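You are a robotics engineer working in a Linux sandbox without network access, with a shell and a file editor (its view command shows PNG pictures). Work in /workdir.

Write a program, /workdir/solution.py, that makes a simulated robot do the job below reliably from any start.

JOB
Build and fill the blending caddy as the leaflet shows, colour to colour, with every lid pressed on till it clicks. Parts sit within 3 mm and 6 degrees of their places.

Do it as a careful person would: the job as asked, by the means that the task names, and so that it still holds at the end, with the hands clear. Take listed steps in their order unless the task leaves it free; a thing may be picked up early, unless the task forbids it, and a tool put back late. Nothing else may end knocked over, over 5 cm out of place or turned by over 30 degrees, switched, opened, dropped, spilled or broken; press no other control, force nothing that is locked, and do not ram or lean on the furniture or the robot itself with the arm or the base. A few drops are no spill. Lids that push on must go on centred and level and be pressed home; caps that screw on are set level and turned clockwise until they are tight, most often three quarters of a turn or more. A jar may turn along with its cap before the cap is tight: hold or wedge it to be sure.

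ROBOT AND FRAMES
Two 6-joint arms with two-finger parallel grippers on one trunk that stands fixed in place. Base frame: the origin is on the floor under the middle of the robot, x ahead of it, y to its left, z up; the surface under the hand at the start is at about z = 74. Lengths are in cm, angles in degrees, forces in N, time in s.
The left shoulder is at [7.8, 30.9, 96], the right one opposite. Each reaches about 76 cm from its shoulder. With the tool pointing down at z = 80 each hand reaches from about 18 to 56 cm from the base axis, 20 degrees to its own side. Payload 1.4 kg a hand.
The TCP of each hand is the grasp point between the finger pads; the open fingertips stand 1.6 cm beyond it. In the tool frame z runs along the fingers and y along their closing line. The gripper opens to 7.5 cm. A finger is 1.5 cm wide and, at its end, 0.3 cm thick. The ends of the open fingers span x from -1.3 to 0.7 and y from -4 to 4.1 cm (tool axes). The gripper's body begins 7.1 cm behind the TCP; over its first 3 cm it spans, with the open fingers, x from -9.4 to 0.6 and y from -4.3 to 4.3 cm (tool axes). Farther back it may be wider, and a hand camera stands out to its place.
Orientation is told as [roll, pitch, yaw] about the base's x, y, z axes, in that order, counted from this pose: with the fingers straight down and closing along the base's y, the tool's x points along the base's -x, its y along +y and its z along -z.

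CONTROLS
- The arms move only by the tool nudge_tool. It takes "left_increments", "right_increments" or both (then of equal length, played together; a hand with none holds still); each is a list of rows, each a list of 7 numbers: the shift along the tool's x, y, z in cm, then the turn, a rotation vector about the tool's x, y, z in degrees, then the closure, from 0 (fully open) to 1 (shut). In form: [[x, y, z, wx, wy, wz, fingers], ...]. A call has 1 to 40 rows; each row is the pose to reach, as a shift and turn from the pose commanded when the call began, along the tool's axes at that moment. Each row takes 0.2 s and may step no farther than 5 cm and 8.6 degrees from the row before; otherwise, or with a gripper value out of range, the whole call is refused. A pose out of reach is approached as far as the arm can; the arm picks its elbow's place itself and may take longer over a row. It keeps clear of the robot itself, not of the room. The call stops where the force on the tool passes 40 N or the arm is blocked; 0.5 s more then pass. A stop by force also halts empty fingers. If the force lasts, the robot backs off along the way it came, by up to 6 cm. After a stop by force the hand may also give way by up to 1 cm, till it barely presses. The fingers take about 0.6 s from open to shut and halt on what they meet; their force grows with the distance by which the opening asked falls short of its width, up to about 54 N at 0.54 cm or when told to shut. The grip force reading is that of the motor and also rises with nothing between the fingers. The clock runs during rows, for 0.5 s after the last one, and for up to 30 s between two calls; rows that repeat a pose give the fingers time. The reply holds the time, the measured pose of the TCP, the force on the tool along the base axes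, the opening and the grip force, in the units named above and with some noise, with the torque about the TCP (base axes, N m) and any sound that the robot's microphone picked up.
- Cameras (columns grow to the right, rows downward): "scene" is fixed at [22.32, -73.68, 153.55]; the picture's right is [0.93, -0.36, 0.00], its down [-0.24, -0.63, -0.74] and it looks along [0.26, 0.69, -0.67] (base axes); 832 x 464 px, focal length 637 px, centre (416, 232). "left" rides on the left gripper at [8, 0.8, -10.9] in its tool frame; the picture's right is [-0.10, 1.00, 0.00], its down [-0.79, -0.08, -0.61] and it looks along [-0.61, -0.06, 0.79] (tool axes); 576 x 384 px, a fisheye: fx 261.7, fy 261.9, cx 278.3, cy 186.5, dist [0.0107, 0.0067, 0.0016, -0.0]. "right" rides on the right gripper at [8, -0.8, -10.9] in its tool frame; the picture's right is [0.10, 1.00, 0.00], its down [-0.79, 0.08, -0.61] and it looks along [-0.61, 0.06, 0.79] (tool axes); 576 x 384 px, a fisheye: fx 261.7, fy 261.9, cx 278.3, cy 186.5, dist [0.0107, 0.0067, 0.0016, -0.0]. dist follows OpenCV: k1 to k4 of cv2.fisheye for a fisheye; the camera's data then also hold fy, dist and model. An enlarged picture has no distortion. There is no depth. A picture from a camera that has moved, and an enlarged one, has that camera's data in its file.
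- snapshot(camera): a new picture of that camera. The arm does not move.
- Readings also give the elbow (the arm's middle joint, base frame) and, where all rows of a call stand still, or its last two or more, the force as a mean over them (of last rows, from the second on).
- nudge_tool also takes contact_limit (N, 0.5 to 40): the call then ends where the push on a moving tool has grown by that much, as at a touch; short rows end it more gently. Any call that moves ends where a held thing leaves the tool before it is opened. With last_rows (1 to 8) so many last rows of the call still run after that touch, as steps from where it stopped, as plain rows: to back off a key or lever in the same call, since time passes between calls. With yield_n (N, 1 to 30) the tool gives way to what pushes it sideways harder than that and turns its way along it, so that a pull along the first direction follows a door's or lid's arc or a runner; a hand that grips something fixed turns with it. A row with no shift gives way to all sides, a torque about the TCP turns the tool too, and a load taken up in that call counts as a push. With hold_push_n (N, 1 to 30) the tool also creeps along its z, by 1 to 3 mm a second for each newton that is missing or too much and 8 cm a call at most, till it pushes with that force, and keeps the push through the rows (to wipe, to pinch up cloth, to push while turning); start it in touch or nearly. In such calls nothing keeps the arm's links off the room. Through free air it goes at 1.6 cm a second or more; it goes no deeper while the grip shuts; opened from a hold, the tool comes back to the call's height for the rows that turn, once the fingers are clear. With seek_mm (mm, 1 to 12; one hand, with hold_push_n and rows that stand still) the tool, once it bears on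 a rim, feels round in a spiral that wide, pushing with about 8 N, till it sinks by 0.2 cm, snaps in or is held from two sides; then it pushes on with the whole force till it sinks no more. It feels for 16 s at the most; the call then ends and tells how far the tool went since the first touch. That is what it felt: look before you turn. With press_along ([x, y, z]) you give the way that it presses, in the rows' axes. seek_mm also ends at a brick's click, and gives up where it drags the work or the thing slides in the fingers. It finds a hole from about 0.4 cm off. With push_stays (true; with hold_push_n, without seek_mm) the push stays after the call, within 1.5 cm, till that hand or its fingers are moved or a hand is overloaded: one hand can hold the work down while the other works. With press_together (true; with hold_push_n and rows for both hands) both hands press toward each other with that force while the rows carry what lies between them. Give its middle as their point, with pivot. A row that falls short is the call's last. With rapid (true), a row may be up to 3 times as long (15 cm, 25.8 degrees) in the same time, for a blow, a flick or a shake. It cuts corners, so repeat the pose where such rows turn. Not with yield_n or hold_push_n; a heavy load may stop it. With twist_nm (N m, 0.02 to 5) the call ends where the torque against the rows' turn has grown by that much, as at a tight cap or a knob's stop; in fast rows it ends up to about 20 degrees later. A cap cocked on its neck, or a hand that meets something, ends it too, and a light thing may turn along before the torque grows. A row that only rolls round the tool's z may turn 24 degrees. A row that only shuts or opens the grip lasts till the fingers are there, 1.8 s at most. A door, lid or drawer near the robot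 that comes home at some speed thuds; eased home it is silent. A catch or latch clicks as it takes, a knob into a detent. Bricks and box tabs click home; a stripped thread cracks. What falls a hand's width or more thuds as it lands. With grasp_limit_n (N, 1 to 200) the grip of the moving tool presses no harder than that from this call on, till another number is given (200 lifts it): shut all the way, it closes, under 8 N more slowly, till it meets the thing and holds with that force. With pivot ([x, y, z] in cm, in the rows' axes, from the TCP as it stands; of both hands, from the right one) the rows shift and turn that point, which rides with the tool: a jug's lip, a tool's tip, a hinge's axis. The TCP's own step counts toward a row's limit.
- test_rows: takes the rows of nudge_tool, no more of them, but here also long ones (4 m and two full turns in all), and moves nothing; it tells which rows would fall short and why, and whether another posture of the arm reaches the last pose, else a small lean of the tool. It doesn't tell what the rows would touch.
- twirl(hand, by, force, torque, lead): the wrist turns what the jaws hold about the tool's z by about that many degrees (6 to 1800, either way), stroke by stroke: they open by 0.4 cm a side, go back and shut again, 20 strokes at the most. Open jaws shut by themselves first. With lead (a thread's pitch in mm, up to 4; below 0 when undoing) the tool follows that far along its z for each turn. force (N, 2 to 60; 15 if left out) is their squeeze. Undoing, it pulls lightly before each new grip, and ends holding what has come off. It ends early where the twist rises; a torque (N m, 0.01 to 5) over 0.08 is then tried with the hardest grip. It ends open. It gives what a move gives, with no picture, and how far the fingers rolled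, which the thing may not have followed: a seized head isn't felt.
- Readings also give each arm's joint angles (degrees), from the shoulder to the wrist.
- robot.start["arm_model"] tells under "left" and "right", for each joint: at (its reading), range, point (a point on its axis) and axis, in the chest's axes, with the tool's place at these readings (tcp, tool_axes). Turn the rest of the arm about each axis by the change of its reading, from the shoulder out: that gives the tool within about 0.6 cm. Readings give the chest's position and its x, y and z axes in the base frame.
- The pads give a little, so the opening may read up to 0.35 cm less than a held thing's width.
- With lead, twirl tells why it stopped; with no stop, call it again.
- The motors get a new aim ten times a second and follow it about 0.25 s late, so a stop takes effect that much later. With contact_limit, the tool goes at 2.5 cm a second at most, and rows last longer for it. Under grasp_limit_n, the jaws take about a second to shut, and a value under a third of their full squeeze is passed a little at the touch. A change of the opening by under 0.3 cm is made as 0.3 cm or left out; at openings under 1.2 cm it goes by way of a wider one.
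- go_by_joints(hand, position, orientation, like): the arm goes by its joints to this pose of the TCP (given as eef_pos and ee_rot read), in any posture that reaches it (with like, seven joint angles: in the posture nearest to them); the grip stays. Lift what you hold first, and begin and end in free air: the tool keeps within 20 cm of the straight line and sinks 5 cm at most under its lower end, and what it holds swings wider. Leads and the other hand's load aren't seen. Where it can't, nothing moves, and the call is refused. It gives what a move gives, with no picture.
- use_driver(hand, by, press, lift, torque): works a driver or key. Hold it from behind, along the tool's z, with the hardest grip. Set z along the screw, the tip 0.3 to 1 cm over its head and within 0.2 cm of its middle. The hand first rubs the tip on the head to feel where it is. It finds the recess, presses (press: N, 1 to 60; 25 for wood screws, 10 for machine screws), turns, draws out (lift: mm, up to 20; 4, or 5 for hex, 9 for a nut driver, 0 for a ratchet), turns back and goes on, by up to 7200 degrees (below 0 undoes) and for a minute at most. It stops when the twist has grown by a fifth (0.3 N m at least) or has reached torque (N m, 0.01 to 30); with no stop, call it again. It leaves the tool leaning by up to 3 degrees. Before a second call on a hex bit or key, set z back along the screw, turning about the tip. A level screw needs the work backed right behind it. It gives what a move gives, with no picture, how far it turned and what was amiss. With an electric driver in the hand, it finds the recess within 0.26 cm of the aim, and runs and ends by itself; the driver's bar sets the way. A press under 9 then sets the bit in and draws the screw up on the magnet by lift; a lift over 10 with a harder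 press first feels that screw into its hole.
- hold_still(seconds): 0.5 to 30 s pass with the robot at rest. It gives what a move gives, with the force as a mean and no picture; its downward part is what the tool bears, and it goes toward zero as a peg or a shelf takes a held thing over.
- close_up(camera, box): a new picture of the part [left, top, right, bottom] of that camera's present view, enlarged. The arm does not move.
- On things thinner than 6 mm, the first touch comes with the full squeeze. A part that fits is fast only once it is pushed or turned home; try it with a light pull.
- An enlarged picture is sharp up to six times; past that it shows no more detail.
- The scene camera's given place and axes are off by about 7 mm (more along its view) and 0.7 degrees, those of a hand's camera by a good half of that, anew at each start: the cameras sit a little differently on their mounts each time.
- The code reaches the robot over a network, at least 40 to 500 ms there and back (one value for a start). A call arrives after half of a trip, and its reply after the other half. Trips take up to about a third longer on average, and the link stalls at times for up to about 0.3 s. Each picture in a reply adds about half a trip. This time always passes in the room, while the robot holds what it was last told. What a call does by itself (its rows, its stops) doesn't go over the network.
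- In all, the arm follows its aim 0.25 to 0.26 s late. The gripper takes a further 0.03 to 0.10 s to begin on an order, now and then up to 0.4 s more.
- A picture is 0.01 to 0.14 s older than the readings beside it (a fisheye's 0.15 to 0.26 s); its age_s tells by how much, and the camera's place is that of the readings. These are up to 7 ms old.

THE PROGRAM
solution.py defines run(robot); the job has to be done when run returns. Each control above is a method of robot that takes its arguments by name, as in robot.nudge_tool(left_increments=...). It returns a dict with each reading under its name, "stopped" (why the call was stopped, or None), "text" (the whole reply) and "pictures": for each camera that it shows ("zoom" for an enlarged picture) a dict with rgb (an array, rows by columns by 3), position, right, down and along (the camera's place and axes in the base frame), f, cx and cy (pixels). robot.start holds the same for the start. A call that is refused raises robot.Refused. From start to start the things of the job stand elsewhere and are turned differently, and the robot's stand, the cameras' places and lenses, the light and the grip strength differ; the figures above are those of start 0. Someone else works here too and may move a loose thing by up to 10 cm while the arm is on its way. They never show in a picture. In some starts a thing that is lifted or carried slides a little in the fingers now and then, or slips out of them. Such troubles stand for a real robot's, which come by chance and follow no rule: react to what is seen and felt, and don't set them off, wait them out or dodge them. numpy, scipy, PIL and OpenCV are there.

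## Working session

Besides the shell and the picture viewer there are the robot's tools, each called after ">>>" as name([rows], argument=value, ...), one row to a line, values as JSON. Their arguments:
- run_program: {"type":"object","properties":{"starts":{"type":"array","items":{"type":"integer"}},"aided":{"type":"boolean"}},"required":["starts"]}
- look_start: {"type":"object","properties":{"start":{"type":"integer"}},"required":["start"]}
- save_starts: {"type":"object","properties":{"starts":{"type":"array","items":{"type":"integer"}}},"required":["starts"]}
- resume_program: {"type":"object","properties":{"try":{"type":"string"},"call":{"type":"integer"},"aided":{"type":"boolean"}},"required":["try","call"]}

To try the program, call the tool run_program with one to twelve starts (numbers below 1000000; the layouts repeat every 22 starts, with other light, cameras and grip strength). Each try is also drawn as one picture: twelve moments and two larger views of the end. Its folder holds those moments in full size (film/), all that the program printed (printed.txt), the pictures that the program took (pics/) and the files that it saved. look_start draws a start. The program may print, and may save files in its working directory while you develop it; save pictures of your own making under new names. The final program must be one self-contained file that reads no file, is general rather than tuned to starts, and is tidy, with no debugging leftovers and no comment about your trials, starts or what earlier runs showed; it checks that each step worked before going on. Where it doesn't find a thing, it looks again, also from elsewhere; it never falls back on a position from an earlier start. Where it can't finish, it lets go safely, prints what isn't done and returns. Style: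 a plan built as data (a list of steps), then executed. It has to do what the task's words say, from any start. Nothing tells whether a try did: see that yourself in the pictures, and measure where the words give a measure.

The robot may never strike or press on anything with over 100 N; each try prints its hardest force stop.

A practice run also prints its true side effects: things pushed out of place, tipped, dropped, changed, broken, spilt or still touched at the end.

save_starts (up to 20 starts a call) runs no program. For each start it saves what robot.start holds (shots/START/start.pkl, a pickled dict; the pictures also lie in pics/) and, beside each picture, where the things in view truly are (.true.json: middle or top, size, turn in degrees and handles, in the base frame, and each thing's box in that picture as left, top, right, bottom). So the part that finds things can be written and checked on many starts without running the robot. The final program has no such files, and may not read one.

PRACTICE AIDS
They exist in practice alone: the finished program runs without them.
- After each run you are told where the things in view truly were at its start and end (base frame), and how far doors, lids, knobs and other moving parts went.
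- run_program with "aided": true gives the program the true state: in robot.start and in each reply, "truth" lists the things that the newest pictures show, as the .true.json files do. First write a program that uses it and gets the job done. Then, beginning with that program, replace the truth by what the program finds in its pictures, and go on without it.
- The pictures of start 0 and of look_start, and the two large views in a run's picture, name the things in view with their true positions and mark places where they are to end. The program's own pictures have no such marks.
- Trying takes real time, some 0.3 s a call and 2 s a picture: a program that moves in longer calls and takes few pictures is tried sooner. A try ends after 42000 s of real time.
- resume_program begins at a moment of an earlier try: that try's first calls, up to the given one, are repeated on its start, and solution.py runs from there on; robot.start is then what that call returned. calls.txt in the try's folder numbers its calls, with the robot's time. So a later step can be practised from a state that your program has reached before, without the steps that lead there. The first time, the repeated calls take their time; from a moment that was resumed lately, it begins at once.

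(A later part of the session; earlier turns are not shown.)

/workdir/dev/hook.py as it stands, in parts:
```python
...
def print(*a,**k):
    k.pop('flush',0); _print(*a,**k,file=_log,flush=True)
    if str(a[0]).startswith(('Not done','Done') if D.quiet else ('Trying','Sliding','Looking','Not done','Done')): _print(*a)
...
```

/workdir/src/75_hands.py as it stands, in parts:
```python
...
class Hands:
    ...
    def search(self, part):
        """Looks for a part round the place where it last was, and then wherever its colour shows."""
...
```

View /workdir/dev/t2.png

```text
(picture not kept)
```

```bash
cd /workdir; cat src/50_arm.py; cat dev/hook.py
```

```text
# ---------------------------------------------------------------- the arms

REST = rad([35, 0, 100, 70, 0, 0])
STIFFNESS = np.array([400, 400, 450, 27, 27, 27])  # N m per radian


class Arm:
    """One arm with its camera. Poses are true ones: the readings corrected by what the camera has seen."""

    def __init__(self, robot, side):
        self.robot, self.side = robot, side
        self.sign = 1 if side == "left" else -1
        self.root = np.add(robot.start["arm_model"][side]["point"][0], robot.start["chest position"])
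        self.root[2] += robot.start["arm_model"][side]["point"][1][2] - robot.start["arm_model"][side]["point"][0][2]
        self.lens = robot.start["pictures"][side]
        self.offsets, self.mount, self.mount_share, self.white = np.zeros(6), np.eye(4), 0.0, None
        self.closure, self.heard = 0.0, ""
        self.read(robot.start)
        self.camera = inv(self.as_read) @ camera_pose(self.lens)
        self.aim = self.q.copy()

    def read(self, reply):
        self.reply = reply
        angles = reply[self.side + "_ee_rot"]
        self.as_read = pose(Rotation.from_euler("xyz", angles, degrees=True).as_matrix() @ DOWN,
                            reply[self.side + "_eef_pos"])
        self.q = solve(self.root, self.as_read)
        self.gap = reply[self.side + "_finger_gap"]
        self.force = np.array(reply.get(self.side + "_mean force", reply[self.side + "_wrist_force"]))
        self.heard += "".join(line for line in reply["text"].splitlines() if line.startswith("heard"))

    def pose_at(self, q):
        return chain(self.root, q + self.offsets)[0]

    @property
    def T(self):
        return self.pose_at(self.q)

    def joints(self, T):
        return solve(self.root, T) - self.offsets

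    def posture(self, q):
        """A posture that is told for the left arm, mirrored for the right one."""
        return q * (self.sign, 1, 1, 1, self.sign, self.sign)

    def play(self, path, **options):
        """Sends joint aims, one for each row."""
        for first in range(0, len(path), 40):
            back = inv(chain(self.root, self.aim)[0])
            steps = [back @ chain(self.root, q)[0] for q in path[first:first + 40]]
            rows = [[*map(float, np.r_[S[:3, 3], deg(rotvec(S[:3, :3])), self.closure])] for S in steps]
            try:
                reply = self.robot.nudge_tool(**{self.side + "_increments": rows}, **options)
            except self.robot.Refused as refusal:
                raise Trouble(f"a move was refused: {refusal}") from None
            self.read(reply)
            self.aim = np.array(path[first:first + 40][-1])
            if reply["stopped"] or "out of reach" in reply["text"]:
                self.aim = self.q.copy()
                raise Trouble(reply["stopped"] or "a pose is out of reach")

    def ramp(self, start, end, pace):
        """Rows from one posture to another, eased at both ends; pace is the longest step in cm.

        Shoulder and elbow trail their aims unevenly, so their shares of a step count even where they cancel.
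        """
        poses = [chain(self.root, q)[0] for q in np.linspace(start, end, 9)]
        steps = 8 * np.array([between(a, b) for a, b in zip(poses, poses[1:])])
        way = max(norm(steps[:, :3], axis=1).max(), np.abs(end - start)[1:3] @ (50, 30))
        length = max(way / pace, norm(steps[:, 3:], axis=1).max() / rad(7.5))
        speeds = np.minimum(1, 0.25 * (1 + np.minimum(*[np.arange(int(length) + 4)[::k] for k in (1, -1)])))
        return list(start + np.outer(np.cumsum(speeds) / speeds.sum(), end - start))

    def swing(self, postures, pace=3.5, rest=2):
        path = []
        for q in postures:
            path += self.ramp(path[-1] if path else self.aim, q, pace)
        self.play(path + path[-1:] * rest)

    def glide(self, T, pace=0.8, rest=3, lead=1.0, **options):
        """A straight move, which keeps this much of the lead that the aim has over the joints."""
        start, step, ahead = self.T, between(self.T, T), self.aim - self.q
        count = int(max(norm(step[:3]) / pace, norm(step[3:]) / rad(4), abs(1 - lead) * norm(ahead) / rad(4))) + 1
        path = [self.joints(moved(start, step * t)) + ahead * (1 + (lead - 1) * t)
                for t in np.arange(1, count + 1) / count]
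        self.play(path + path[-1:] * rest, **options)

    def settle(self, T, point, tolerance, tries=4):
        """Works off what friction leaves, until a point of the tool is that close to where T has it."""
        for _ in range(tries):
            step = between(self.T @ shift(point), T @ shift(point))
            if norm(step * (1, 1, 0.5, 3, 3, 3)) < tolerance:
                break
            aim = self.aim + 0.8 * (self.joints(T) - self.q)
            if np.abs(aim - self.q).max() > rad(10):
                raise Trouble("the arm does not follow its aim")
            self.play([aim] * 3)

    def approach(self, T, point, tolerance, tries=4, lead=1.0):
        """A short and exact move among the things, which ends at any touch."""
        if apart(self.T, T) > 8:
            raise Trouble("the hand is too far from where it is to go")
        self.glide(T, lead=lead, contact_limit=22)
        self.settle(T, point, tolerance, tries)

    def open_to(self, gap):
        self.closure = float(np.clip(1 - gap / OPEN, 0, 1))
        self.play([self.aim] * 4)

    def grip(self, width, squeeze):
        self.closure = 1.0
        self.play([self.aim] * 7, grasp_limit_n=squeeze)
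        if not -0.4 < self.gap - width < 0.3:
            raise Trouble(f"the fingers stopped at {self.gap:.1f} cm instead of {width:.1f}")

    def torques(self, q, force):
        """What the joints bear, in N m, while the fingertips exert this force."""
        lever = 1.6 * self.pose_at(q)[:3, 2]
        return jacobian(self.root, q).T @ np.r_[force, np.cross(lever, force)] / 100

    def look(self, points):
        """An enlarged picture from the hand's camera that holds these points."""
        rays = unit(apply(inv(self.T @ self.mount @ self.camera), np.atleast_2d(points)))
        pixels = unit(rays[:, :2]) * np.arccos(rays[:, 2:]) * self.lens["f"] + (self.lens["cx"], self.lens["cy"])
        size = np.array(self.lens["rgb"].shape[1::-1])
        low, high = np.clip(pixels.min(0), 0, size), np.clip(pixels.max(0), 0, size)
        half = np.clip((high - low).max() / 2 + 8, 48, 170)
        middle = np.clip((low + high) / 2, half, size - half)
        return self.enlarge(np.r_[middle - half, middle + half])

    def enlarge(self, box):
        picture = self.robot.close_up(camera=self.side, box=[int(round(edge)) for edge in box])["pictures"]["zoom"]
        if self.white is None:
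            self.white = white_of(picture["rgb"])
        view = View(picture, self.white)
        view.q, view.gap, view.held_at = self.q.copy(), self.gap, inv(self.as_read) @ camera_pose(picture)
        return self.place(view)

    def place(self, view):
        """Puts the view's camera where the present calibration says that it was."""
        tool = self.pose_at(view.q)
        view.T = tool @ self.mount @ view.held_at
        view.eye, view.covers = view.T[:3, 3], placed(hand_shape(round(view.gap, 1)).solids, tool)
        return view



# ================= development hook =================
import pickle, time, os, traceback
np.set_printoptions(precision=2,suppress=True,linewidth=200)
_log=open('log.txt','w'); _print=print
def print(*a,**k):
    k.pop('flush',0); _print(*a,**k,file=_log,flush=True)
    if str(a[0]).startswith(('Not done','Done') if D.quiet else ('Trying','Sliding','Looking','Not done','Done')): _print(*a)
class D: n=0; fits=[]; truth=None; B=None; t0=time.time(); views=[]; keep=True
def mm(s): return '[%s|%s]'%(' '.join('%.1f'%(10*x) for x in s[:3]),' '.join('%.1f'%deg(x) for x in s[3:]))
_fit=fit
def fit(view,shape,guess,sigma,solids=(),*a,**k):
    f=_fit(view,shape,guess,sigma,solids,*a,**k); view.last=(shape,f,solids); return f
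def _draw(view):
    im=np.clip(255*(np.maximum(view.image,0)/max(0.5,np.percentile(view.image,99)))**0.75,0,255).astype('u1')[:,:,::-1].copy()
    for shape,f,solids in view.shown:
        idx,P,px,*_=visible_edges(view,shape,f.T,solids); hit=dict(zip(f.debug[0],f.debug[4])) if hasattr(f,'debug') else {}
        for i,p in zip(idx,px): cv2.circle(im,(int(p[0]*8),int(p[1]*8)),8,(0,255,0) if hit.get(i,0)>0.5 else (0,0,255),-1,cv2.LINE_AA,3)
    cv2.imwrite('v%03d.jpg'%view.n,im,[1,88])
_enl=Arm.enlarge
def enlarge(self,box):
    rb=self.robot; box_=box
    class R:
        def close_up(s,**k):
            r=rb.close_up(**k); D.truth=r.get('truth'); D.pic=r['pictures']['zoom']; return r
    self.robot=R()
    try: v=_enl(self,box)
    finally: self.robot=rb
    D.n+=1; v.n=D.n; v.shown=[]; v.side=self.side
    if D.keep:
        p=dict(D.pic); p['rgb']=cv2.imencode('.jpg',p['rgb'],[1,97])[1]
        pickle.dump(dict(pic=p,side=self.side,white=self.white,T=v.T,tool=self.T,q=v.q,gap=v.gap,truth=D.truth,state=_state()),open('v%03d.pkl'%D.n,'wb'))
    return v
def _state():
    B=D.B; return dict(base=B.base.local,parts={k:(p.local,getattr(p.carrier,'side',None) or (p.carrier and 'base')) for k,p in B.scene.parts.items()},
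        trays=[(s.vertices,T) for s,T in B.scene.trays],rack=[(s.vertices,T) for s,T in B.scene.rack],arms={a.side:(a.offsets,a.mount,a.root) for a in B.arms})
Arm.enlarge=enlarge
def _see(name):
    old=getattr(Builder,name)
    def new(self,view,*a,**k):
        p=self.base if name=='see_caddy' else a[0]; T0=p.T; view.last=None
        try: return old(self,view,*a,**k)
        finally:
            if view.last and p.local is not None:
                shape,f,solids=view.last
                if name=='see_seated': return_=None
                view.shown.append(view.last); _draw(view); s=between(T0,f.T if name=='see_seated' else p.T)
                if name=='see_held' and p.carrier is not None: R=p.carrier.T[:3,:3]; s=np.r_[R.T@s[:3],R.T@s[3:]]
                print(f'    v{view.n} {name[4:]} {f.share:.2f}/{f.count:.0f} {mm(s)}')
    setattr(Builder,name,new)
for _n in('see_caddy','see_held','see_loose'): _see(_n)
_rec=Scene.recognise
def recognise(self,part,view,*a):
    t=time.process_time(); f=_rec(self,part,view,*a)
    if hasattr(f,'debug'): view.shown.append((part.shape,f,self.blockers([part]))); _draw(view)
    print(f'    v{view.n} recognise {part.name} {f.share:.2f}/{f.count:.0f} at',apply(f.T,part.centre),'tilt %.0f'%deg(tilt_of(f.T)),'cpu %.1f'%(time.process_time()-t),true_abs(part)); return f
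Scene.recognise=recognise
def true_name(part):
    w=part.name.split(); return 'tool rail' if w[0]=='rail' else 'wooden upright' if w[1]=='upright' else w[0]+' '+{'cube':'ink cube','lid':'lid','blender':'mini blender'}[w[1]]
def true_abs(part): return ' '.join(f"TRUE {t['centre']} tilt {t['tilt']}" for t in D.truth or () if t['name']==true_name(part))
def true_rel(part):
    if not D.truth: return ''
    nm=true_name(part)
    b=[t for t in D.truth if t['name']=='caddy base']; c=[t for t in D.truth if t['name']==nm]
    if not b or not c: return ''
    B=flat(*b[0]['centre'][:2],76,rad(b[0]['yaw'])); o=[]
    for t in c: o.append((apply(inv(B),t['centre'])-part.seat[:3,3]-Z*t['size'][2]/2,t))
    d,t=min(o,key=lambda e:norm(e[0])); return f" TRUE {10*d} yaw {(t['yaw']-b[0]['yaw']+45)%90-45:.0f} tilt {t['tilt']}"
_lu=Builder.line_up
def line_up(self,part,seat):
    v=_lu(self,part,seat); print('   line',mm(between(seat,inv(self.base.T)@part.T)),true_rel(part)); return v
Builder.line_up=line_up
_ss=Builder.see_seated
def see_seated(self,view,part):
    r=_ss(self,view,part); view.shown.append((part.shape,r[0],self.scene.blockers([part]))); _draw(view); print(f'   v{view.n} seated',f'{r[0].share:.2f}/{r[0].count:.0f}',mm(r[1]),true_rel(part)); return r
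Builder.see_seated=see_seated
_lo=Builder.lower
def lower(arm,T,entry,force):
    h=_lo(arm,T,entry,force); print('   lower %.2f of %.2f'%(h,entry),mm(between(T,arm.T)),'F',arm.force.round(1)); return h
Builder.lower=staticmethod(lower)
_play=Arm.play
def play(self,path,**o):
    try: _play(self,path,**o)
    except Trouble as e: print('   !play',e); raise
    finally:
        extra=[l for l in self.reply['text'].split('\n') if l.startswith('heard')]
        if extra: print('   heard',extra,'F',self.force.round(1))
        if D.verbose and D.verbose(): print('      .',len(path),self.T[:3,3],'lead',deg(self.aim-self.q).round(1),'F',self.force.round(1),'gap',self.gap,'J',self.reply[self.side+'_joint angles'],'aim',deg(self.aim).round(1))
Arm.play=play
def _in(*names):
    import sys; f=sys._getframe()
    while f:
        if f.f_code.co_name in names: return True
        f=f.f_back
D.verbose=None
def _step(name):
    old=getattr(Builder,name)
    def new(self,*a,**k):
        D.B=self; print(f'{name} {getattr(a[0],"name","") if a else ""} t={max(x.reply["t"] for x in self.arms):.0f} real={time.time()-D.t0:.0f} cpu={time.process_time():.0f}',flush=True); return old(self,*a,**k)
    setattr(Builder,name,new)
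for _n in('draw_out','drag','pick','insert','press','search','lay_down','review','look_over','look_all_over'): _step(_n)
_bg=Planner.best_grip
def best_grip(self,*a,**k):
    t=time.process_time(); g=_bg(self,*a,**k)
    if g is None: print('   no grip',a[1].T[:3,3],'tilt %.0f'%deg(tilt_of(a[1].T)),'cpu %.1f'%(time.process_time()-t)); return g
    print(f'   grip {"" if g.direct else "REGRIP "}set {self.setting(g.arm,a[1],g.G,g.width).cost:.1f} cpu {time.process_time()-t:.1f} {g.arm.side} pitch {-deg(tilt_of(g.G@pose(DOWN)))*np.sign(g.G[2,0]):.0f} width {g.width} open {g.opening:.1f} cost {g.cost:.1f} at',a[1].T[:3,3],'tilt %.0f'%deg(tilt_of(a[1].T))); return g
Planner.best_grip=best_grip
_init=Builder.__init__
def init(self,robot): D.B=self; _init(self,robot)
Builder.__init__=init
D.drop=0; D.dropped=set(); D.quiet=False
_swing=Arm.swing
def swing(self,postures,pace=3.5,rest=2):
    p=D.B.load(self) if hasattr(D.B,'scene') else None
    if not hasattr(D,'rng'): D.rng=np.random.default_rng(int(abs(self.robot.start['left_eef_pos'][0])*100)+getattr(D,'seed',0))
    if p and p.name not in D.dropped and _in('insert'):
        D.dropped.add(p.name)
        if D.rng.random()<D.drop*(2 if p.kind in(UPRIGHT,RAIL) else 1):
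            path=[]
            for q in postures: path+=self.ramp(path[-1] if path else self.aim,q,pace)
            k=int(D.rng.integers(1,len(path)+1)); self.play(path[:k])
            self.closure=max(0,1-(self.gap+1.5)/OPEN); self.play((path[k:]+path[-1:]*3)[:2]); self.play([self.aim]*3); self.closure=1.0
            print('DROP',p.name,'from',p.middle,'at',k,'of',len(path))
            raise Trouble('TEST DROP')
    return _swing(self,postures,pace,rest)
Arm.swing=swing
_perform=perform
def perform(builder,step):
    ok=_perform(builder,step)
    if not ok: print('Not done STEP',step.words)
    return ok
_run=run
def run(robot):
    try: _run(robot)
    except Exception: print('CRASH',traceback.format_exc()); raise
    print('END t=%.0f real=%.0f cpu=%.0f'%(max(a.reply['t'] for a in D.B.arms),time.time()-D.t0,time.process_time()))
```

```bash
cd /workdir; cat dev/pecks.py; ls runs | sed 's/_start.*//' | uniq -c | tr '\n' ' '; echo; awk '/^pick first upright/,/^pick rail/' runs/047_start93/log.txt | cut -c1-170
```

```text
import sys,glob,re,collections
S=collections.defaultdict(lambda:collections.Counter())
for r in sys.argv[1:]:
  for f in glob.glob(f'/workdir/runs/{r}_*/log.txt'):
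    kind=None
    for l in open(f):
        if l.startswith('insert'): kind=l.split(' t=')[0].split()[-1]; k=0
        elif re.match(r'^[a-zA-Z]',l): kind=None
        elif kind and l.startswith('   lower'):
            h,e=float(l.split()[1]),float(l.split()[3]); S[kind][(min(k,4),h<.55*e)]+=1; k+=1
for kind,c in S.items(): print(kind,' '.join(f'{c[k,True]}/{c[k,True]+c[k,False]}' for k in range(5)))
      1 002       1 003       1 004       1 005       1 006       1 007       1 008       1 009       1 010       1 011      12 012       1 013       1 014       1 015       1 016       3 017       1 018       3 019       3 020      12 021       1 022      10 023       8 024       8 025      12 026       2 027       1 028       6 029      12 030       1 032       1 033       1 034       1 035       4 036       1 037       1 039       1 040       1 041       3 042       3 043       2 044       2 045       2 046      12 047      12 048 
pick first upright t=977 real=1124 cpu=116
   grip set 2.1 cpu 8.4 right pitch 32 width 4.39 open 5.8 cost 2.0 at [ 40.65 -15.08  74.75] tilt 2
    v103 loose 0.86/149 [3.0 3.8 1.6|0.6 -1.3 -1.6]
    v104 held 0.98/157 [-1.1 -1.0 -2.0|1.2 -1.3 -1.1]
insert first upright t=1010 real=1158 cpu=125
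    v105 caddy 0.81/193 [0.6 4.6 2.6|1.2 -0.6 -0.1]
    v106 held 0.95/154 [0.4 0.2 0.3|0.0 -0.1 0.1]
    v106 caddy 0.88/161 [0.1 -0.6 0.5|-0.3 0.1 -0.1]
   line [5.3 -2.7 27.5|-0.8 -0.9 0.6]  TRUE [ 4.51 -1.33 28.  ] yaw 0 tilt 2
    v107 held 0.95/154 [-0.2 0.2 -0.1|-0.0 0.0 -0.1]
    v107 caddy 0.92/140 [-0.6 0.7 0.0|-0.3 0.1 0.0]
   line [0.9 0.2 19.2|-0.0 0.2 0.3]  TRUE [ 0.62  0.88 19.  ] yaw 0 tilt 1
   lower 1.16 of 1.30 [1.6 3.3 11.6|1.3 -0.1 0.3] F [0.4 1.2 7.6]
    v108 held 0.94/148 [5.9 0.6 -5.3|-0.7 6.5 0.2]
    v108 caddy 0.82/56 [1.4 0.0 0.9|0.3 0.0 -0.2]
   line [6.8 -2.6 17.2|-0.8 -6.6 0.7]  TRUE [ 0.52 -1.12 17.  ] yaw 0 tilt 8
   lower -0.08 of 1.30 [0.6 -0.1 -0.8|0.3 -0.1 -0.1] F [0.4 0.3 6. ]
    v109 caddy 0.77/81 [-0.4 -0.3 1.0|0.3 0.0 -0.0]
   v109 seated 0.96/130 [-0.4 0.9 -0.7|0.1 -0.2 -0.2]  TRUE [-0.38  0.93 -0.  ] yaw -1 tilt 0
pick second upright t=1064 real=1222 cpu=127
   grip set 0.2 cpu 4.9 right pitch 1 width 0.98 open 2.4 cost 0.4 at [ 37.64 -26.94  74.84] tilt 2
    v110 loose 0.92/145 [3.5 2.2 0.7|1.4 -0.3 -0.2]
    v111 held 0.99/108 [0.5 -0.6 -0.6|-0.1 0.5 0.0]
insert second upright t=1089 real=1246 cpu=132
    v112 caddy 0.95/477 [-0.5 -2.1 -3.5|-0.3 0.8 0.3]
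    v113 held 1.00/102 [0.9 0.3 -0.3|0.2 0.1 -0.1]
    v113 caddy 0.90/149 [0.2 -0.1 -0.3|0.0 0.2 0.0]
   line [-1.6 -2.5 38.1|0.9 0.2 -0.3]  TRUE [-1.37 -4.75 38.  ] yaw -1 tilt 1
    v114 held 0.98/99 [-0.3 -0.2 0.3|0.0 -0.1 -0.0]
    v114 caddy 0.91/140 [-0.5 0.2 -0.1|-0.0 0.0 -0.1]
   line [-0.3 2.4 17.3|0.4 0.0 0.1]  TRUE [-0.06  1.19 17.  ] yaw 0 tilt 0
   lower -0.04 of 1.30 [0.4 -0.2 -0.4|-0.1 -0.1 -0.1] F [1.4 1.5 5.1]
    v115 caddy 0.82/103 [-0.4 0.1 -0.4|-1.2 -0.3 0.4]
   v115 seated 0.91/104 [-0.5 -0.7 -0.9|1.1 0.1 -0.4]  TRUE [-0.21 -1.81 -0.  ] yaw -1 tilt 0
pick rail t=1126 real=1293 cpu=134
```

```bash
cd /workdir; cat src/70_planner.py; grep -n "def seat_of" -A25 src/60_scene.py;  grep -n "def caddy" -A22 src/60_scene.py
```

```text
# ---------------------------------------------------------------- planning

CHANCE = np.random.default_rng(0)


@dataclass
class Grip:
    """A way to take a thing: the tool's pose in the thing's frame, and the gap before and after closing."""
    arm: Arm
    G: np.ndarray
    width: float
    opening: float
    cost: float
    out: np.ndarray = None  # the direction from which the hand comes and in which it leaves
    direct: bool = True     # the thing goes to its seat without being laid down on the way


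@dataclass
class Place:
    T: np.ndarray
    cost: float


def cost_of(option):
    return option.cost


def turns_of(kind):
    return [pose(rot(Z * 2 * math.pi * k / kind.turns)) for k in range(kind.turns)]


def nearest_turn(kind, T, like):
    """Of the poses that look the same as T, the one that is nearest to another."""
    return min((T @ turn for turn in turns_of(kind)), key=lambda U: norm(between(U, like)[3:]))


def depth_of(tool, part):
    """How far the fingertips reach below the top of a part."""
    return apply(part.T, part.shape.points)[:, 2].max() - apply(tool, FINGERTIP)[:, 2].min()


class Planner:
    """Judges poses and paths of a hand among the things that are there.

    Its margins grow with care; whim adds chance to its costs, so that a new try need not repeat a failed one.
    """

    def __init__(self, scene, without=(), care=1.0, whim=0.0):
        self.scene, self.ground, self.things = scene, scene.ground(), scene.things(without)
        self.care, self.whim = care, whim

    @staticmethod
    def leeway(arm, q, gap):
        """How far a posture keeps from the joints' stops and from the trunk, in usual margins."""
        hand = apply(chain(arm.root, q)[0], hand_shape(gap).points)
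        return min(slack(q) / rad(3), (clearance(hand, TRUNK) + 0.3) / 0.6)

    def reaches(self, arm, q, gap):
        return slack(q) > 0 and self.leeway(arm, q, gap) > self.care

    def strain(self, arm, T, gap, lift):
        """How awkward it is to stand at T with this opening and to rise from there."""
        gap, postures = round(gap, 1), [arm.joints(T), arm.joints(raised(T, lift))]
        if not all(self.reaches(arm, q, gap) for q in postures):
            return math.inf
        hand = hand_shape(gap)
        clear = min(room(self.ground, hand, T) + 0.4, room(self.things, hand, T) + 0.3)
        if clear < 0.3 * self.care:
            return math.inf
        return (0.4 * (rad(12) / min(map(slack, postures))) ** 2 + (0.45 / clear) ** 3 + 0.2 * postures[0][5] ** 2
                + (tilt_of(T @ pose(DOWN)) / rad(25)) ** 2 + self.whim * CHANCE.random())

    def grips(self, arm, part, lying):
        """The ways in which a hand can take a part that is lying at this pose."""
        for hold, turn in itertools.product(part.kind.pinches, turns_of(part.kind)):
            across = (lying @ turn)[:3, :3] @ hold.across
            if abs(across[2]) > 0.6:
                continue
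            ahead = unit(np.cross(across, Z))
            frame = pose(np.c_[ahead, across, np.cross(ahead, across)], apply(lying @ turn, hold.middle))
            for pitch in rad(np.arange(-60, 61, 5)):
                grip = self.grip_at(arm, part, hold, frame, pitch)
                if grip.cost < math.inf:
                    yield replace(grip, G=inv(lying) @ grip.G)

    def grip_at(self, arm, part, hold, frame, pitch):
        """The best depth and opening for one pinch and one lean of the hand; its G is the pose in the room."""
        best = Grip(arm, None, hold.width, 0, math.inf)
        for higher, spare in itertools.product((0, 0.25, 0.35 * hold.bite), (1.4, 0.9, 0.6)):
            T, opening = frame @ pinch(Z * (higher - hold.bite / 2), 0, pitch, hold.bite - higher), hold.width + spare
            if slack(arm.joints(T)) < 0:
                break
            cost = hold.cost + 0.4 / spare + 4 * higher
            cost += sum(40 * math.exp(-norm(between(T, U) * (0.5, 0.5, 3, 2, 2, 2))) for U in part.fumbles)
            if cost + 0.3 < best.cost:
                strain = self.strain(arm, T, opening, part.kind.entry + 2.5)
                cost += strain if strain < math.inf else 15 + self.strain(arm, T, opening, 0)
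                best = min(best, Grip(arm, T, hold.width, opening, cost), key=cost_of)
        return best

    def way_out(self, part, grip):
        """Straight up, or else back along the fingers, if the hand and the part can leave that way."""
        T, gap = part.T @ grip.G, round(grip.opening, 1)
        hanging = part.kind is BLENDER and tilt_of(part.T) < 0.5
        movers = ((hand_shape(gap), T), (part.shape, part.T))
        for out, length in ((Z, part.kind.entry + 2.5), (-T[:3, 2], 6))[:1 if hanging else 2]:
            rooms = np.array([[room(self.things, shape, shift(out * k) @ U) for shape, U in movers] for k in range(7)])
            free = part.middle[2] > LEVELS[-1] - 1 or (rooms > np.minimum(rooms[0], 0) - 0.25).all()
            if free and self.reaches(grip.arm, grip.arm.joints(shift(out * length) @ T), gap):
                return out
        return None

    def setting(self, arm, part, G, width):
        """The easiest way round in which a part held by G goes to its seat, in the base's frame."""
        options, lift = [], 0.25 * (part.kind is CUBE)
        grazing = max(0, 0.6 - unit(apply(G, arm.camera[:3, 3]) - part.centre)[2]) * (part.kind in (CUBE, LID))
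        for turn in turns_of(part.kind):
            seat = self.scene.seat_of(part) @ turn
            T = raised(self.scene.base.T @ seat, lift) @ G
            options.append(Place(seat, self.strain(arm, T, width + 0.5, part.kind.entry + 2) + 40 * grazing ** 2))
        return min(options, key=cost_of)

    def staging(self, arm, part, G, width):
        """The easiest pose, as nearly upright as may be, in which a part held by G is laid on the table."""
        best = Place(None, math.inf)
        for (rest, berths), turn in itertools.product(self.berths(part), turns_of(part.kind)):
            drop = max(0, 0.1 - apply(rest @ turn @ G, hand_shape(round(width, 1)).points)[:, 2].min())
            if drop > 0.9 / self.care or tilt_of(rest @ turn @ G @ pose(DOWN)) > rad(65):
                continue
            for berth in itertools.takewhile(lambda berth: berth.cost + 10 * drop + 2 < best.cost, berths):
                strain = self.strain(arm, raised(berth.T @ turn @ G, drop + 0.1), width + 0.6, 3)
                best = min(best, Place(berth.T @ turn, berth.cost + 10 * drop + strain), key=cost_of)
        return best

    @functools.lru_cache(1)
    def berths(self, part):
        """For each way of resting, the places where there is room for a part, the best first.

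        On its side it is righted most easily when its top does not point away from the robot.
        As a last resort, a held part is put down just as it hangs in the hand.
        """
        seat, clearings, result = (self.scene.base.T @ part.seat)[:3, 3], self.scene.clearings(part), []
        rests = [(rest, 60 * (part.kind is BLENDER and tilt_of(rest) < 1.2)) for rest in part.rests()]
        if isinstance(part.carrier, Arm):
            rests.append((part.resting(DOWN @ part.local[:3, :3]), 200))
        for rest, risk in rests:
            tilt, places = tilt_of(rest), []
            for (spot, depth), yaw in itertools.product(clearings, range(0, 360, 30)):
                T = flat(*spot, rad(yaw)) @ rest
                if depth[tuple(cell_of(apply(T, part.shape.points)).T)].min() > 0.8:
                    cost = tilt * (35 + 20 * max(0, T[0, 2] + 0.1) + 10 * CHANCE.random()) + risk
                    places.append(Place(T, cost + 0.1 * norm(spot - seat)))
            result.append((rest, sorted(places, key=cost_of)))
        return result

    def best_grip(self, arms, part):
        """The grip that takes a part most easily to its seat or to where it can be taken anew, if there is one.

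        A part that was seen too deep in what bears it is reckoned to lie higher.
        """
        best, least = None, math.inf
        for higher in (0, 0.4, 0.8):
            lying = raised(part.T, higher)
            grips = sorted((grip for arm in arms for grip in self.grips(arm, part, lying)), key=cost_of)
            for direct, detour in ((True, 0), (False, 8 * (1 + part.regrips) ** 2)):
                sequel, known = self.setting if direct else self.staging, {}
                for grip in itertools.takewhile(lambda grip: grip.cost + detour < least, grips):
                    alike = (grip.arm.side, grip.width, *np.round(grip.G[2], 1))
                    if alike not in known:
                        known[alike] = detour + sequel(grip.arm, part, grip.G, grip.width).cost
                    out = self.way_out(part, grip) if grip.cost + known[alike] < least else None
                    if out is not None:
                        best, least = replace(grip, out=out, direct=direct), grip.cost + known[alike]
            if best:
                break
        return best

    def pull(self, arms, part):
        """For a part that is hard to grip: an arm, a pose of its shut fingers on it, and a pull to a freer spot."""
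        below, line = self.scene.below(part), part.middle + np.outer(np.arange(0, 5, 0.05), Z)
        top = line[part.touches(line, part.T)][-1] - 0.25 * Z
        least, pulls = min(0, room(below, part.shape, part.T)) - 0.1, []
        for length, bearing in itertools.product((2.5, 5), range(0, 360, 40)):
            pull = rot(Z * rad(bearing)) @ X * length
            free = all(room(below, part.shape, shift(pull * t) @ part.T) > least for t in (0.25, 0.5, 0.75, 1))
            if free and top[2] < TABLE + 6 and self.scene.table[tuple(cell_of(top + 1.5 * pull))]:
                costs = sorted(grip.cost for arm in arms for grip in self.grips(arm, part, shift(pull) @ part.T))
                pulls += [(sum(costs[:5]) + 50 * max(0, 5 - len(costs)), pull)] if costs else []
        for _, pull in sorted(pulls, key=lambda option: option[0]):
            options = []
            for arm, yaw, pitch in itertools.product(arms, range(0, 360, 20), range(-60, 61, 10)):
                T = pinch(top + 0.6 * unit(pull), rad(yaw), rad(pitch), 0)
                options.append((self.strain(arm, T, 0, 0.8) + self.strain(arm, shift(pull) @ T, 0, 2), arm, T))
            cost, arm, T = min(options, key=lambda option: option[0])
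            if cost < math.inf:
                return arm, T, pull
        raise Trouble(f"there is no way to take the {part.name}")

    def vantages(self, arms, point):
        """Postures in which a hand's camera looks down on a point, the easiest first and each from another side."""
        options, eyes = [], []
        for arm, yaw, pitch, height in itertools.product(arms, range(0, 360, 30), range(-45, 31, 15), (13, 18)):
            T = pinch(np.r_[point[:2], TABLE + 1], rad(yaw), rad(pitch), 0) @ shift(-Z * height)
            if room(self.things, hand_shape(OPEN), T) > 2.5:
                options.append((self.strain(arm, T, OPEN, 0) + 0.1 * height, arm, T))
        for cost, arm, T in sorted(options, key=lambda option: option[0]):
            eye = apply(T, arm.camera[:3, 3])
            if cost < math.inf and all(norm(eye - other) > 11 for other in eyes):
                eyes.append(eye)
                yield arm, arm.joints(T)

    def way(self, arm, goal, load=None):
        """The postures of the lowest clear way to a goal posture."""
        gap = round(max(arm.gap, OPEN * (1 - arm.closure)), 1)
        moving = joined([(hand_shape(gap), np.eye(4))] + ([(load.shape, load.local)] if load else []))
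        fixed = joined([(self.ground, np.eye(4)), (self.things, np.eye(4))])

        def over(q, height):
            T, out = raised(arm.pose_at(q), max(0, height - arm.pose_at(q)[2, 3])), rot(Z * q[0]) @ X
            tries = (arm.joints(shift(out * k) @ T) for k in sorted(range(-12, 9), key=abs))
            return next((p for p in tries if self.reaches(arm, p, gap)), q)

        def clear(q):
            """Near its ends, a way need not be much freer than they are."""
            T = arm.pose_at(q)
            need = min(2, *[end - 0.2 * abs(end) - 0.1 + 0.4 * norm(between(T, U)[:2]) for end, U in ends])
            return self.leeway(arm, q, gap) > tightest and room(fixed, moving, T) > need

        ends = [(room(fixed, moving, T), T) for T in (arm.T, arm.pose_at(goal))]
        tightest = min(self.care, *[self.leeway(arm, q, gap) - 0.5 for q in (arm.q, goal)])
        lowest = min(arm.T[2, 3], arm.pose_at(goal)[2, 3])
        for rise, roundabout in itertools.product((0, 1.5, 3, 5, 7.5, 10, 13, 17, 22), (0, 1)):
            way = [arm.q, over(arm.q, lowest + rise), over(goal, lowest + rise), goal]
            if roundabout:
                middle = arm.pose_at((way[1] + way[2]) / 2)
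                way.insert(2, over(arm.joints(shift((5, 0, 0)) @ middle), lowest + rise))
            legs = [(a, b) for a, b in zip(way, way[1:]) if norm(b - a) > 1e-3]
            if all(clear(q) for a, b in legs for q in arm.ramp(a, b, 1.5)):
                return [b for _, b in legs] or [goal]
        raise Trouble("there is no clear way for the arm")


def way_for_base(scene, roots, heading):
    """Poses along which to slide the base, keeping about its heading, until each arm reaches its share with ease."""
    depth = scene.vacant(scene.bare)
    rim = np.vstack([np.linspace(a, b, 14) for a, b, _ in Shape().sides((0, 0, 0), np.array((25.2, 13)))])
    shares = (np.array([(x, POCKET_ROW, 0) for x in (-2 * PITCH, 2 * PITCH)]),
              np.array([(x, SLOT_ROW, 0) for x in (-SLOT_X, SLOT_X)]))
    start = np.r_[scene.base.T[:2, 3], yaw_of(scene.base.T)]

    def lay(points, places):
        c, s = np.cos(places[..., 2:]), np.sin(places[..., 2:])
        return np.stack([places[..., :1] + c * points[:, 0] - s * points[:, 1],
                         places[..., 1:2] + s * points[:, 0] + c * points[:, 1]], -1)

    def along(moves, count):
        t = np.linspace(0, 1, count + 1)[1:, None]
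        return start + np.concatenate([moves[:, None, :3] * t, moves[:, None, :3] + moves[:, None, 3:] * t], 1)

    def cost(moves):
        places = along(moves, 8)
        cells = cell_of(lay(rim, places))
        squeezed = np.maximum(0, np.linspace(0.2, 2, 16) - depth[cells[..., 0], cells[..., 1]].min(2))
        total = 30 * (squeezed ** 2).sum(1) + 0.5 * norm(moves.reshape(-1, 2, 3) * (1, 1, 25), axis=2).sum(1)
        total += 20 * np.maximum(0, deg(np.abs(wrap(places[:, -1, 2] - heading))) - 20)
        for points, root in zip(shares, roots):
            points = lay(points, places[:, -1])
            total += (np.maximum(0, norm(points - root[:2], axis=2) - 45) ** 2).sum(1)
            total += (np.maximum(0, 28 - points[..., 0]) ** 2).sum(1)
        return total

    random, sigma = np.random.default_rng(0), np.array([8, 4, 0.15] * 2)
    moves = np.vstack([np.zeros(6), random.normal((-6, 0, 0) * 2, sigma, (2500, 6))])
    for size in (0.4, 0.2, 0.1, 0.05):
        best = moves[np.argsort(cost(moves))[:20]]
        moves = np.vstack([best, np.repeat(best, 40, 0) + size * sigma * random.normal(size=(800, 6))])
    if cost(np.zeros((1, 6)))[0] < 1.3 * cost(best[:1])[0] + 40:
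        return []
    return [flat(x, y, BASE_TOP, yaw) for x, y, yaw in along(best[:1], 6)[0]]


87:    def seat_of(self, part):
88-        """A part's seat in the base's frame, moved along with the part that is to bear it."""
89-        support = self.parts.get(part.support)
90-        if support is None or support.carrier is not self.base:
91-            return part.seat
92-        return levelled(support.local, 0) @ inv(levelled(support.seat, 0)) @ part.seat
93-
94-    def caddy(self, without=(), awaited=None):
95-        """The base and what has been set on it, as one shape.
96-
97-        Edges at which two parts touch are left out, and those that an awaited part is to meet count the most.
98-        """
99-        parts = [part for part in self.parts.values() if part.carrier is self.base and part not in without]
100-        whole = joined([(self.base.shape, np.eye(4))] + [(part.shape, part.local) for part in parts])
101-        owners = np.repeat([self.base] + parts, [len(part.shape.rows) for part in [self.base] + parts])
102-        points, weights = whole.rows[:, :3], whole.rows[:, 15]
103-        for part in parts:
104-            weights *= np.where(owners == part, 0.3, ~part.touches(points, part.local))
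105-        if awaited:
106-            weights[awaited.touches(points, self.seat_of(awaited))] *= 6
107-        whole.rows = whole.rows[weights > 0]
108-        return whole
109-
110-    def ground(self):
111-        """What fingertips may come very close to."""
112-        base = [(self.base.shape, self.base.T)] if self.base.local is not None else []
94:    def caddy(self, without=(), awaited=None):
95-        """The base and what has been set on it, as one shape.
96-
97-        Edges at which two parts touch are left out, and those that an awaited part is to meet count the most.
98-        """
99-        parts = [part for part in self.parts.values() if part.carrier is self.base and part not in without]
100-        whole = joined([(self.base.shape, np.eye(4))] + [(part.shape, part.local) for part in parts])
101-        owners = np.repeat([self.base] + parts, [len(part.shape.rows) for part in [self.base] + parts])
102-        points, weights = whole.rows[:, :3], whole.rows[:, 15]
103-        for part in parts:
104-            weights *= np.where(owners == part, 0.3, ~part.touches(points, part.local))
105-        if awaited:
106-            weights[awaited.touches(points, self.seat_of(awaited))] *= 6
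107-        whole.rows = whole.rows[weights > 0]
108-        return whole
109-
110-    def ground(self):
111-        """What fingertips may come very close to."""
112-        base = [(self.base.shape, self.base.T)] if self.base.local is not None else []
113-        return joined([(TABLETOP, np.eye(4))] + base + self.trays + self.rack + self.leaflet)
114-
115-    def things(self, without=()):
116-        """The parts that are in no hand."""
```

```bash
cd /workdir/dev; cat > up.py <<'E'
import sys,glob,re,collections,numpy as np
rows=[]; seated=collections.defaultdict(list)
for r in sys.argv[1:]:
  for f in sorted(glob.glob(f'/workdir/runs/{r}_*/log.txt')):
    kind=None; width=None; cur=None
    for l in open(f):
        if re.match(r'^[a-zA-Z]',l):
            kind=l.split(' t=')[0].split()[-1]; act=l.split()[0]
            if act=='insert' and kind=='upright': cur=dict(f=f.split('/')[-2],w=width,p=pitch,ev=[]); rows.append(cur)
            else: cur=None
        m=re.search(r'grip .* pitch (\S+) width (\S+)',l)
        if m: pitch,width=m.group(1),m.group(2)
        m=re.search(r'seated (\S+)/(\S+) \[(.*?)\|(.*?)\]',l)
        if m: seated[kind].append([float(m.group(1)),float(m.group(2)),*map(float,m.group(3).split()),*map(float,m.group(4).split())])
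        if cur is not None:
            if l.startswith('   lower'): cur['ev'].append('L%s'%l.split()[1])
            m2=re.search(r'held \S+ \[.*?\|(\S+) (\S+) (\S+)\]',l)
            if m2 and abs(float(m2.group(2)))>1.5: cur['ev'].append('sw'+m2.group(2))
            if m: cur['ev'].append('S%s/%s'%m.group(1,2))
for w in ('0.98','4.39'):
    R=[r for r in rows if r['w']==w]
    n=[sum(e[0]=='L' for e in r['ev']) for r in R]
    print(w,len(R),'pecks',collections.Counter(n))
    for r in R:
        if sum(e[0]=='L' for e in r['ev'])!=1: print('  ',r['f'],r['p'],' '.join(r['ev']))
np.set_printoptions(precision=2,suppress=True,linewidth=200)
for k,v in seated.items():
    v=np.array(v); print(k,len(v)); print(np.percentile(v,[0,2,10,50,90,98,100],axis=0))
E
python up.py 024 025 029 036 042 043 044 045 046 047
```

```text
0.98 63 pecks Counter({1: 29, 0: 15, 2: 12, 4: 3, 8: 2, 3: 1, 6: 1})
   024_start12 -0 
   024_start2 5 
   024_start2 5 
   024_start3 10 
   024_start3 10 sw-1.9
   024_start3 10 sw-3.4 L1.11 L-0.18 S0.89/102
   024_start9 15 L1.08 L-0.31 S0.93/105
   025_start26 10 
   025_start26 5 
   025_start29 15 
   025_start29 0 
   025_start30 -0 
   025_start30 5 L0.83 L0.75 L-0.39 S0.84/97
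   025_start30 0 
   025_start30 5 L1.10 L-0.20 S0.92/106
   025_start32 16 L1.25 L1.20 L1.12 L1.09 L1.05 L1.04 L0.97 L0.97
   025_start32 16 L1.30 L1.36 L1.28 L-0.01 S1.00/143
   025_start32 0 L0.96 L1.20 L1.15 L1.04 L1.21 L1.10 L1.07 L1.12
   025_start32 0 L1.23 L1.20 L1.16 L-0.19 S0.88/102
   025_start33 5 L1.32 L-0.07 S0.97/132
   025_start36 1 
   025_start37 -0 
   025_start37 -0 sw-2.8 sw-1.6
   036_start69 5 L1.25 L-0.07 S0.95/131
   047_start102 6 
   047_start90 5 L1.07 L-0.30 S0.91/105
   047_start92 10 L1.28 L1.20 L1.22 L-0.01 S0.95/144
   047_start92 5 L1.29 L0.00 S0.94/143
   047_start94 0 L1.07 L-0.19 S0.87/100
   047_start96 0 L1.12 L-0.19 S0.98/115
   047_start96 -0 L1.12 L-0.17 S0.96/89
   047_start98 20 L1.05 L-0.23 S0.94/102
   047_start98 0 L1.15 L-0.24 S0.91/105
   047_start99 -0 L1.26 L1.10 L1.10 L0.98 L0.99 L-0.27 S0.93/108
4.39 35 pecks Counter({1: 14, 2: 13, 0: 4, 4: 2, 3: 2})
   024_start12 -4 L1.14 L1.03 L0.86 L-0.30 S0.95/128
   024_start2 19 L1.10 L-0.19 S0.95/129
   024_start9 16 
   025_start26 -0 L1.13 L-0.35 S0.80/104
   025_start33 31 L1.07 L-0.16 S0.92/125
   025_start36 32 
   025_start36 32 sw-61.3
   025_start36 32 L0.91 sw2.7 L0.96 sw2.2 L-0.25 S0.99/134
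   025_start36 -7 L0.96 L-0.36 S0.97/132
   025_start37 25 sw-1.9 L1.18 L-0.12 S0.96/130
   029_start16 4 L1.15 L-0.29 S1.00/129
   029_start45 30 L1.07 L-0.26 S0.97/131
   036_start77 30 L1.12 L-0.22 S0.94/124
   036_start82 5 L1.16 L-0.12 S0.99/135
   042_start82 25 L1.18 L-0.26 S0.85/110
   047_start102 34 L1.20 L1.11 L1.00 L-0.31 S0.98/132
   047_start90 24 
   047_start90 19 L0.97 L1.04 L-0.16 S0.96/125
   047_start93 32 L1.16 sw6.5 L-0.08 S0.96/130
   047_start94 30 L1.22 L-0.12 S0.96/130
   047_start99 30 L0.89 L-0.44 S0.95/128
cube 265
[[  0.14  24.    -7.6   -7.8   -4.3   -1.4   -1.2   -1.1 ]
 [  0.37  67.4   -0.5   -1.    -0.8   -0.77  -0.6   -0.67]
 [  0.89 162.    -0.3   -0.76  -0.5   -0.4   -0.4   -0.3 ]
 [  0.97 180.     0.2   -0.3   -0.2    0.2    0.3    0.  ]
 [  0.99 211.     0.66   0.3    0.2    0.7    0.96   0.2 ]
 [  1.   220.     1.07   0.67   0.5    1.07   1.4    0.4 ]
 [  1.   223.     2.5    3.8    3.9    2.4    4.5    7.3 ]]
lid 478
[[  0.16  29.    -1.2   -2.7   -0.9   -2.7   -1.8   -1.6 ]
 [  0.81 141.54  -0.9   -1.45   0.    -0.9   -0.7   -0.95]
 [  0.89 159.    -0.5   -1.1    0.4   -0.6   -0.5   -0.53]
 [  0.98 183.     0.2   -0.3    0.8   -0.1   -0.2   -0.1 ]
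 [  1.   190.     0.9    0.4    1.2    0.2    0.2    0.5 ]
 [  1.   190.     1.65   0.9    1.6    0.5    0.4    0.9 ]
 [  1.   190.     4.6    1.3    9.8   10.6    6.8    1.3 ]]
upright 80
[[  0.79  57.    -1.3   -0.8   -1.8   -0.9   -1.2   -1.  ]
 [  0.81  69.76  -0.87  -0.7   -1.34  -0.74  -0.9   -0.8 ]
 [  0.87  97.    -0.5   -0.6   -1.2   -0.5   -0.6   -0.4 ]
 [  0.94 119.5    0.     0.    -0.4    0.     0.     0.05]
 [  0.98 133.1    0.81   0.71   0.3    0.4    0.6    0.61]
 [  0.99 143.42   1.04   1.1    0.58   1.1    0.98   1.34]
 [  1.   145.     1.8    1.1    0.9    1.4    1.1    1.7 ]]
rail 41
[[  0.88 280.    -1.5   -1.6   -1.7   -1.5   -3.    -0.2 ]
 [  0.9  294.4   -1.1   -1.12  -1.3   -0.62  -2.84  -0.2 ]
 [  0.94 305.    -0.4   -0.8   -0.8   -0.3   -0.6   -0.1 ]
 [  0.96 316.     0.1    0.1   -0.2    0.1    0.1    0.1 ]
 [  0.98 327.     0.8    0.8    4.6    0.4    0.7    0.2 ]
 [  0.99 331.4    1.9    1.1    6.62   0.52   3.16   0.26]
 [  0.99 333.     2.3    1.5    7.1    0.6    3.4    0.5 ]]
blender 180
[[  0.62  75.    -2.8   -1.1    0.    -1.2   -1.1    0.  ]
 [  0.69  79.58  -1.5   -0.7    0.16  -0.4   -1.     0.  ]
 [  0.73  88.    -1.01  -0.41   0.6   -0.1   -0.61  -0.  ]
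 [  0.79  99.     0.2    0.45   1.4    0.4   -0.2   -0.  ]
 [  0.84 106.     1.3    1.3    2.01   0.9    0.2    0.  ]
 [  0.86 110.     1.64   1.54   2.44   1.2    0.5    0.  ]
 [  0.88 116.     2.1    2.1    3.     1.3    0.8    0.  ]]
```

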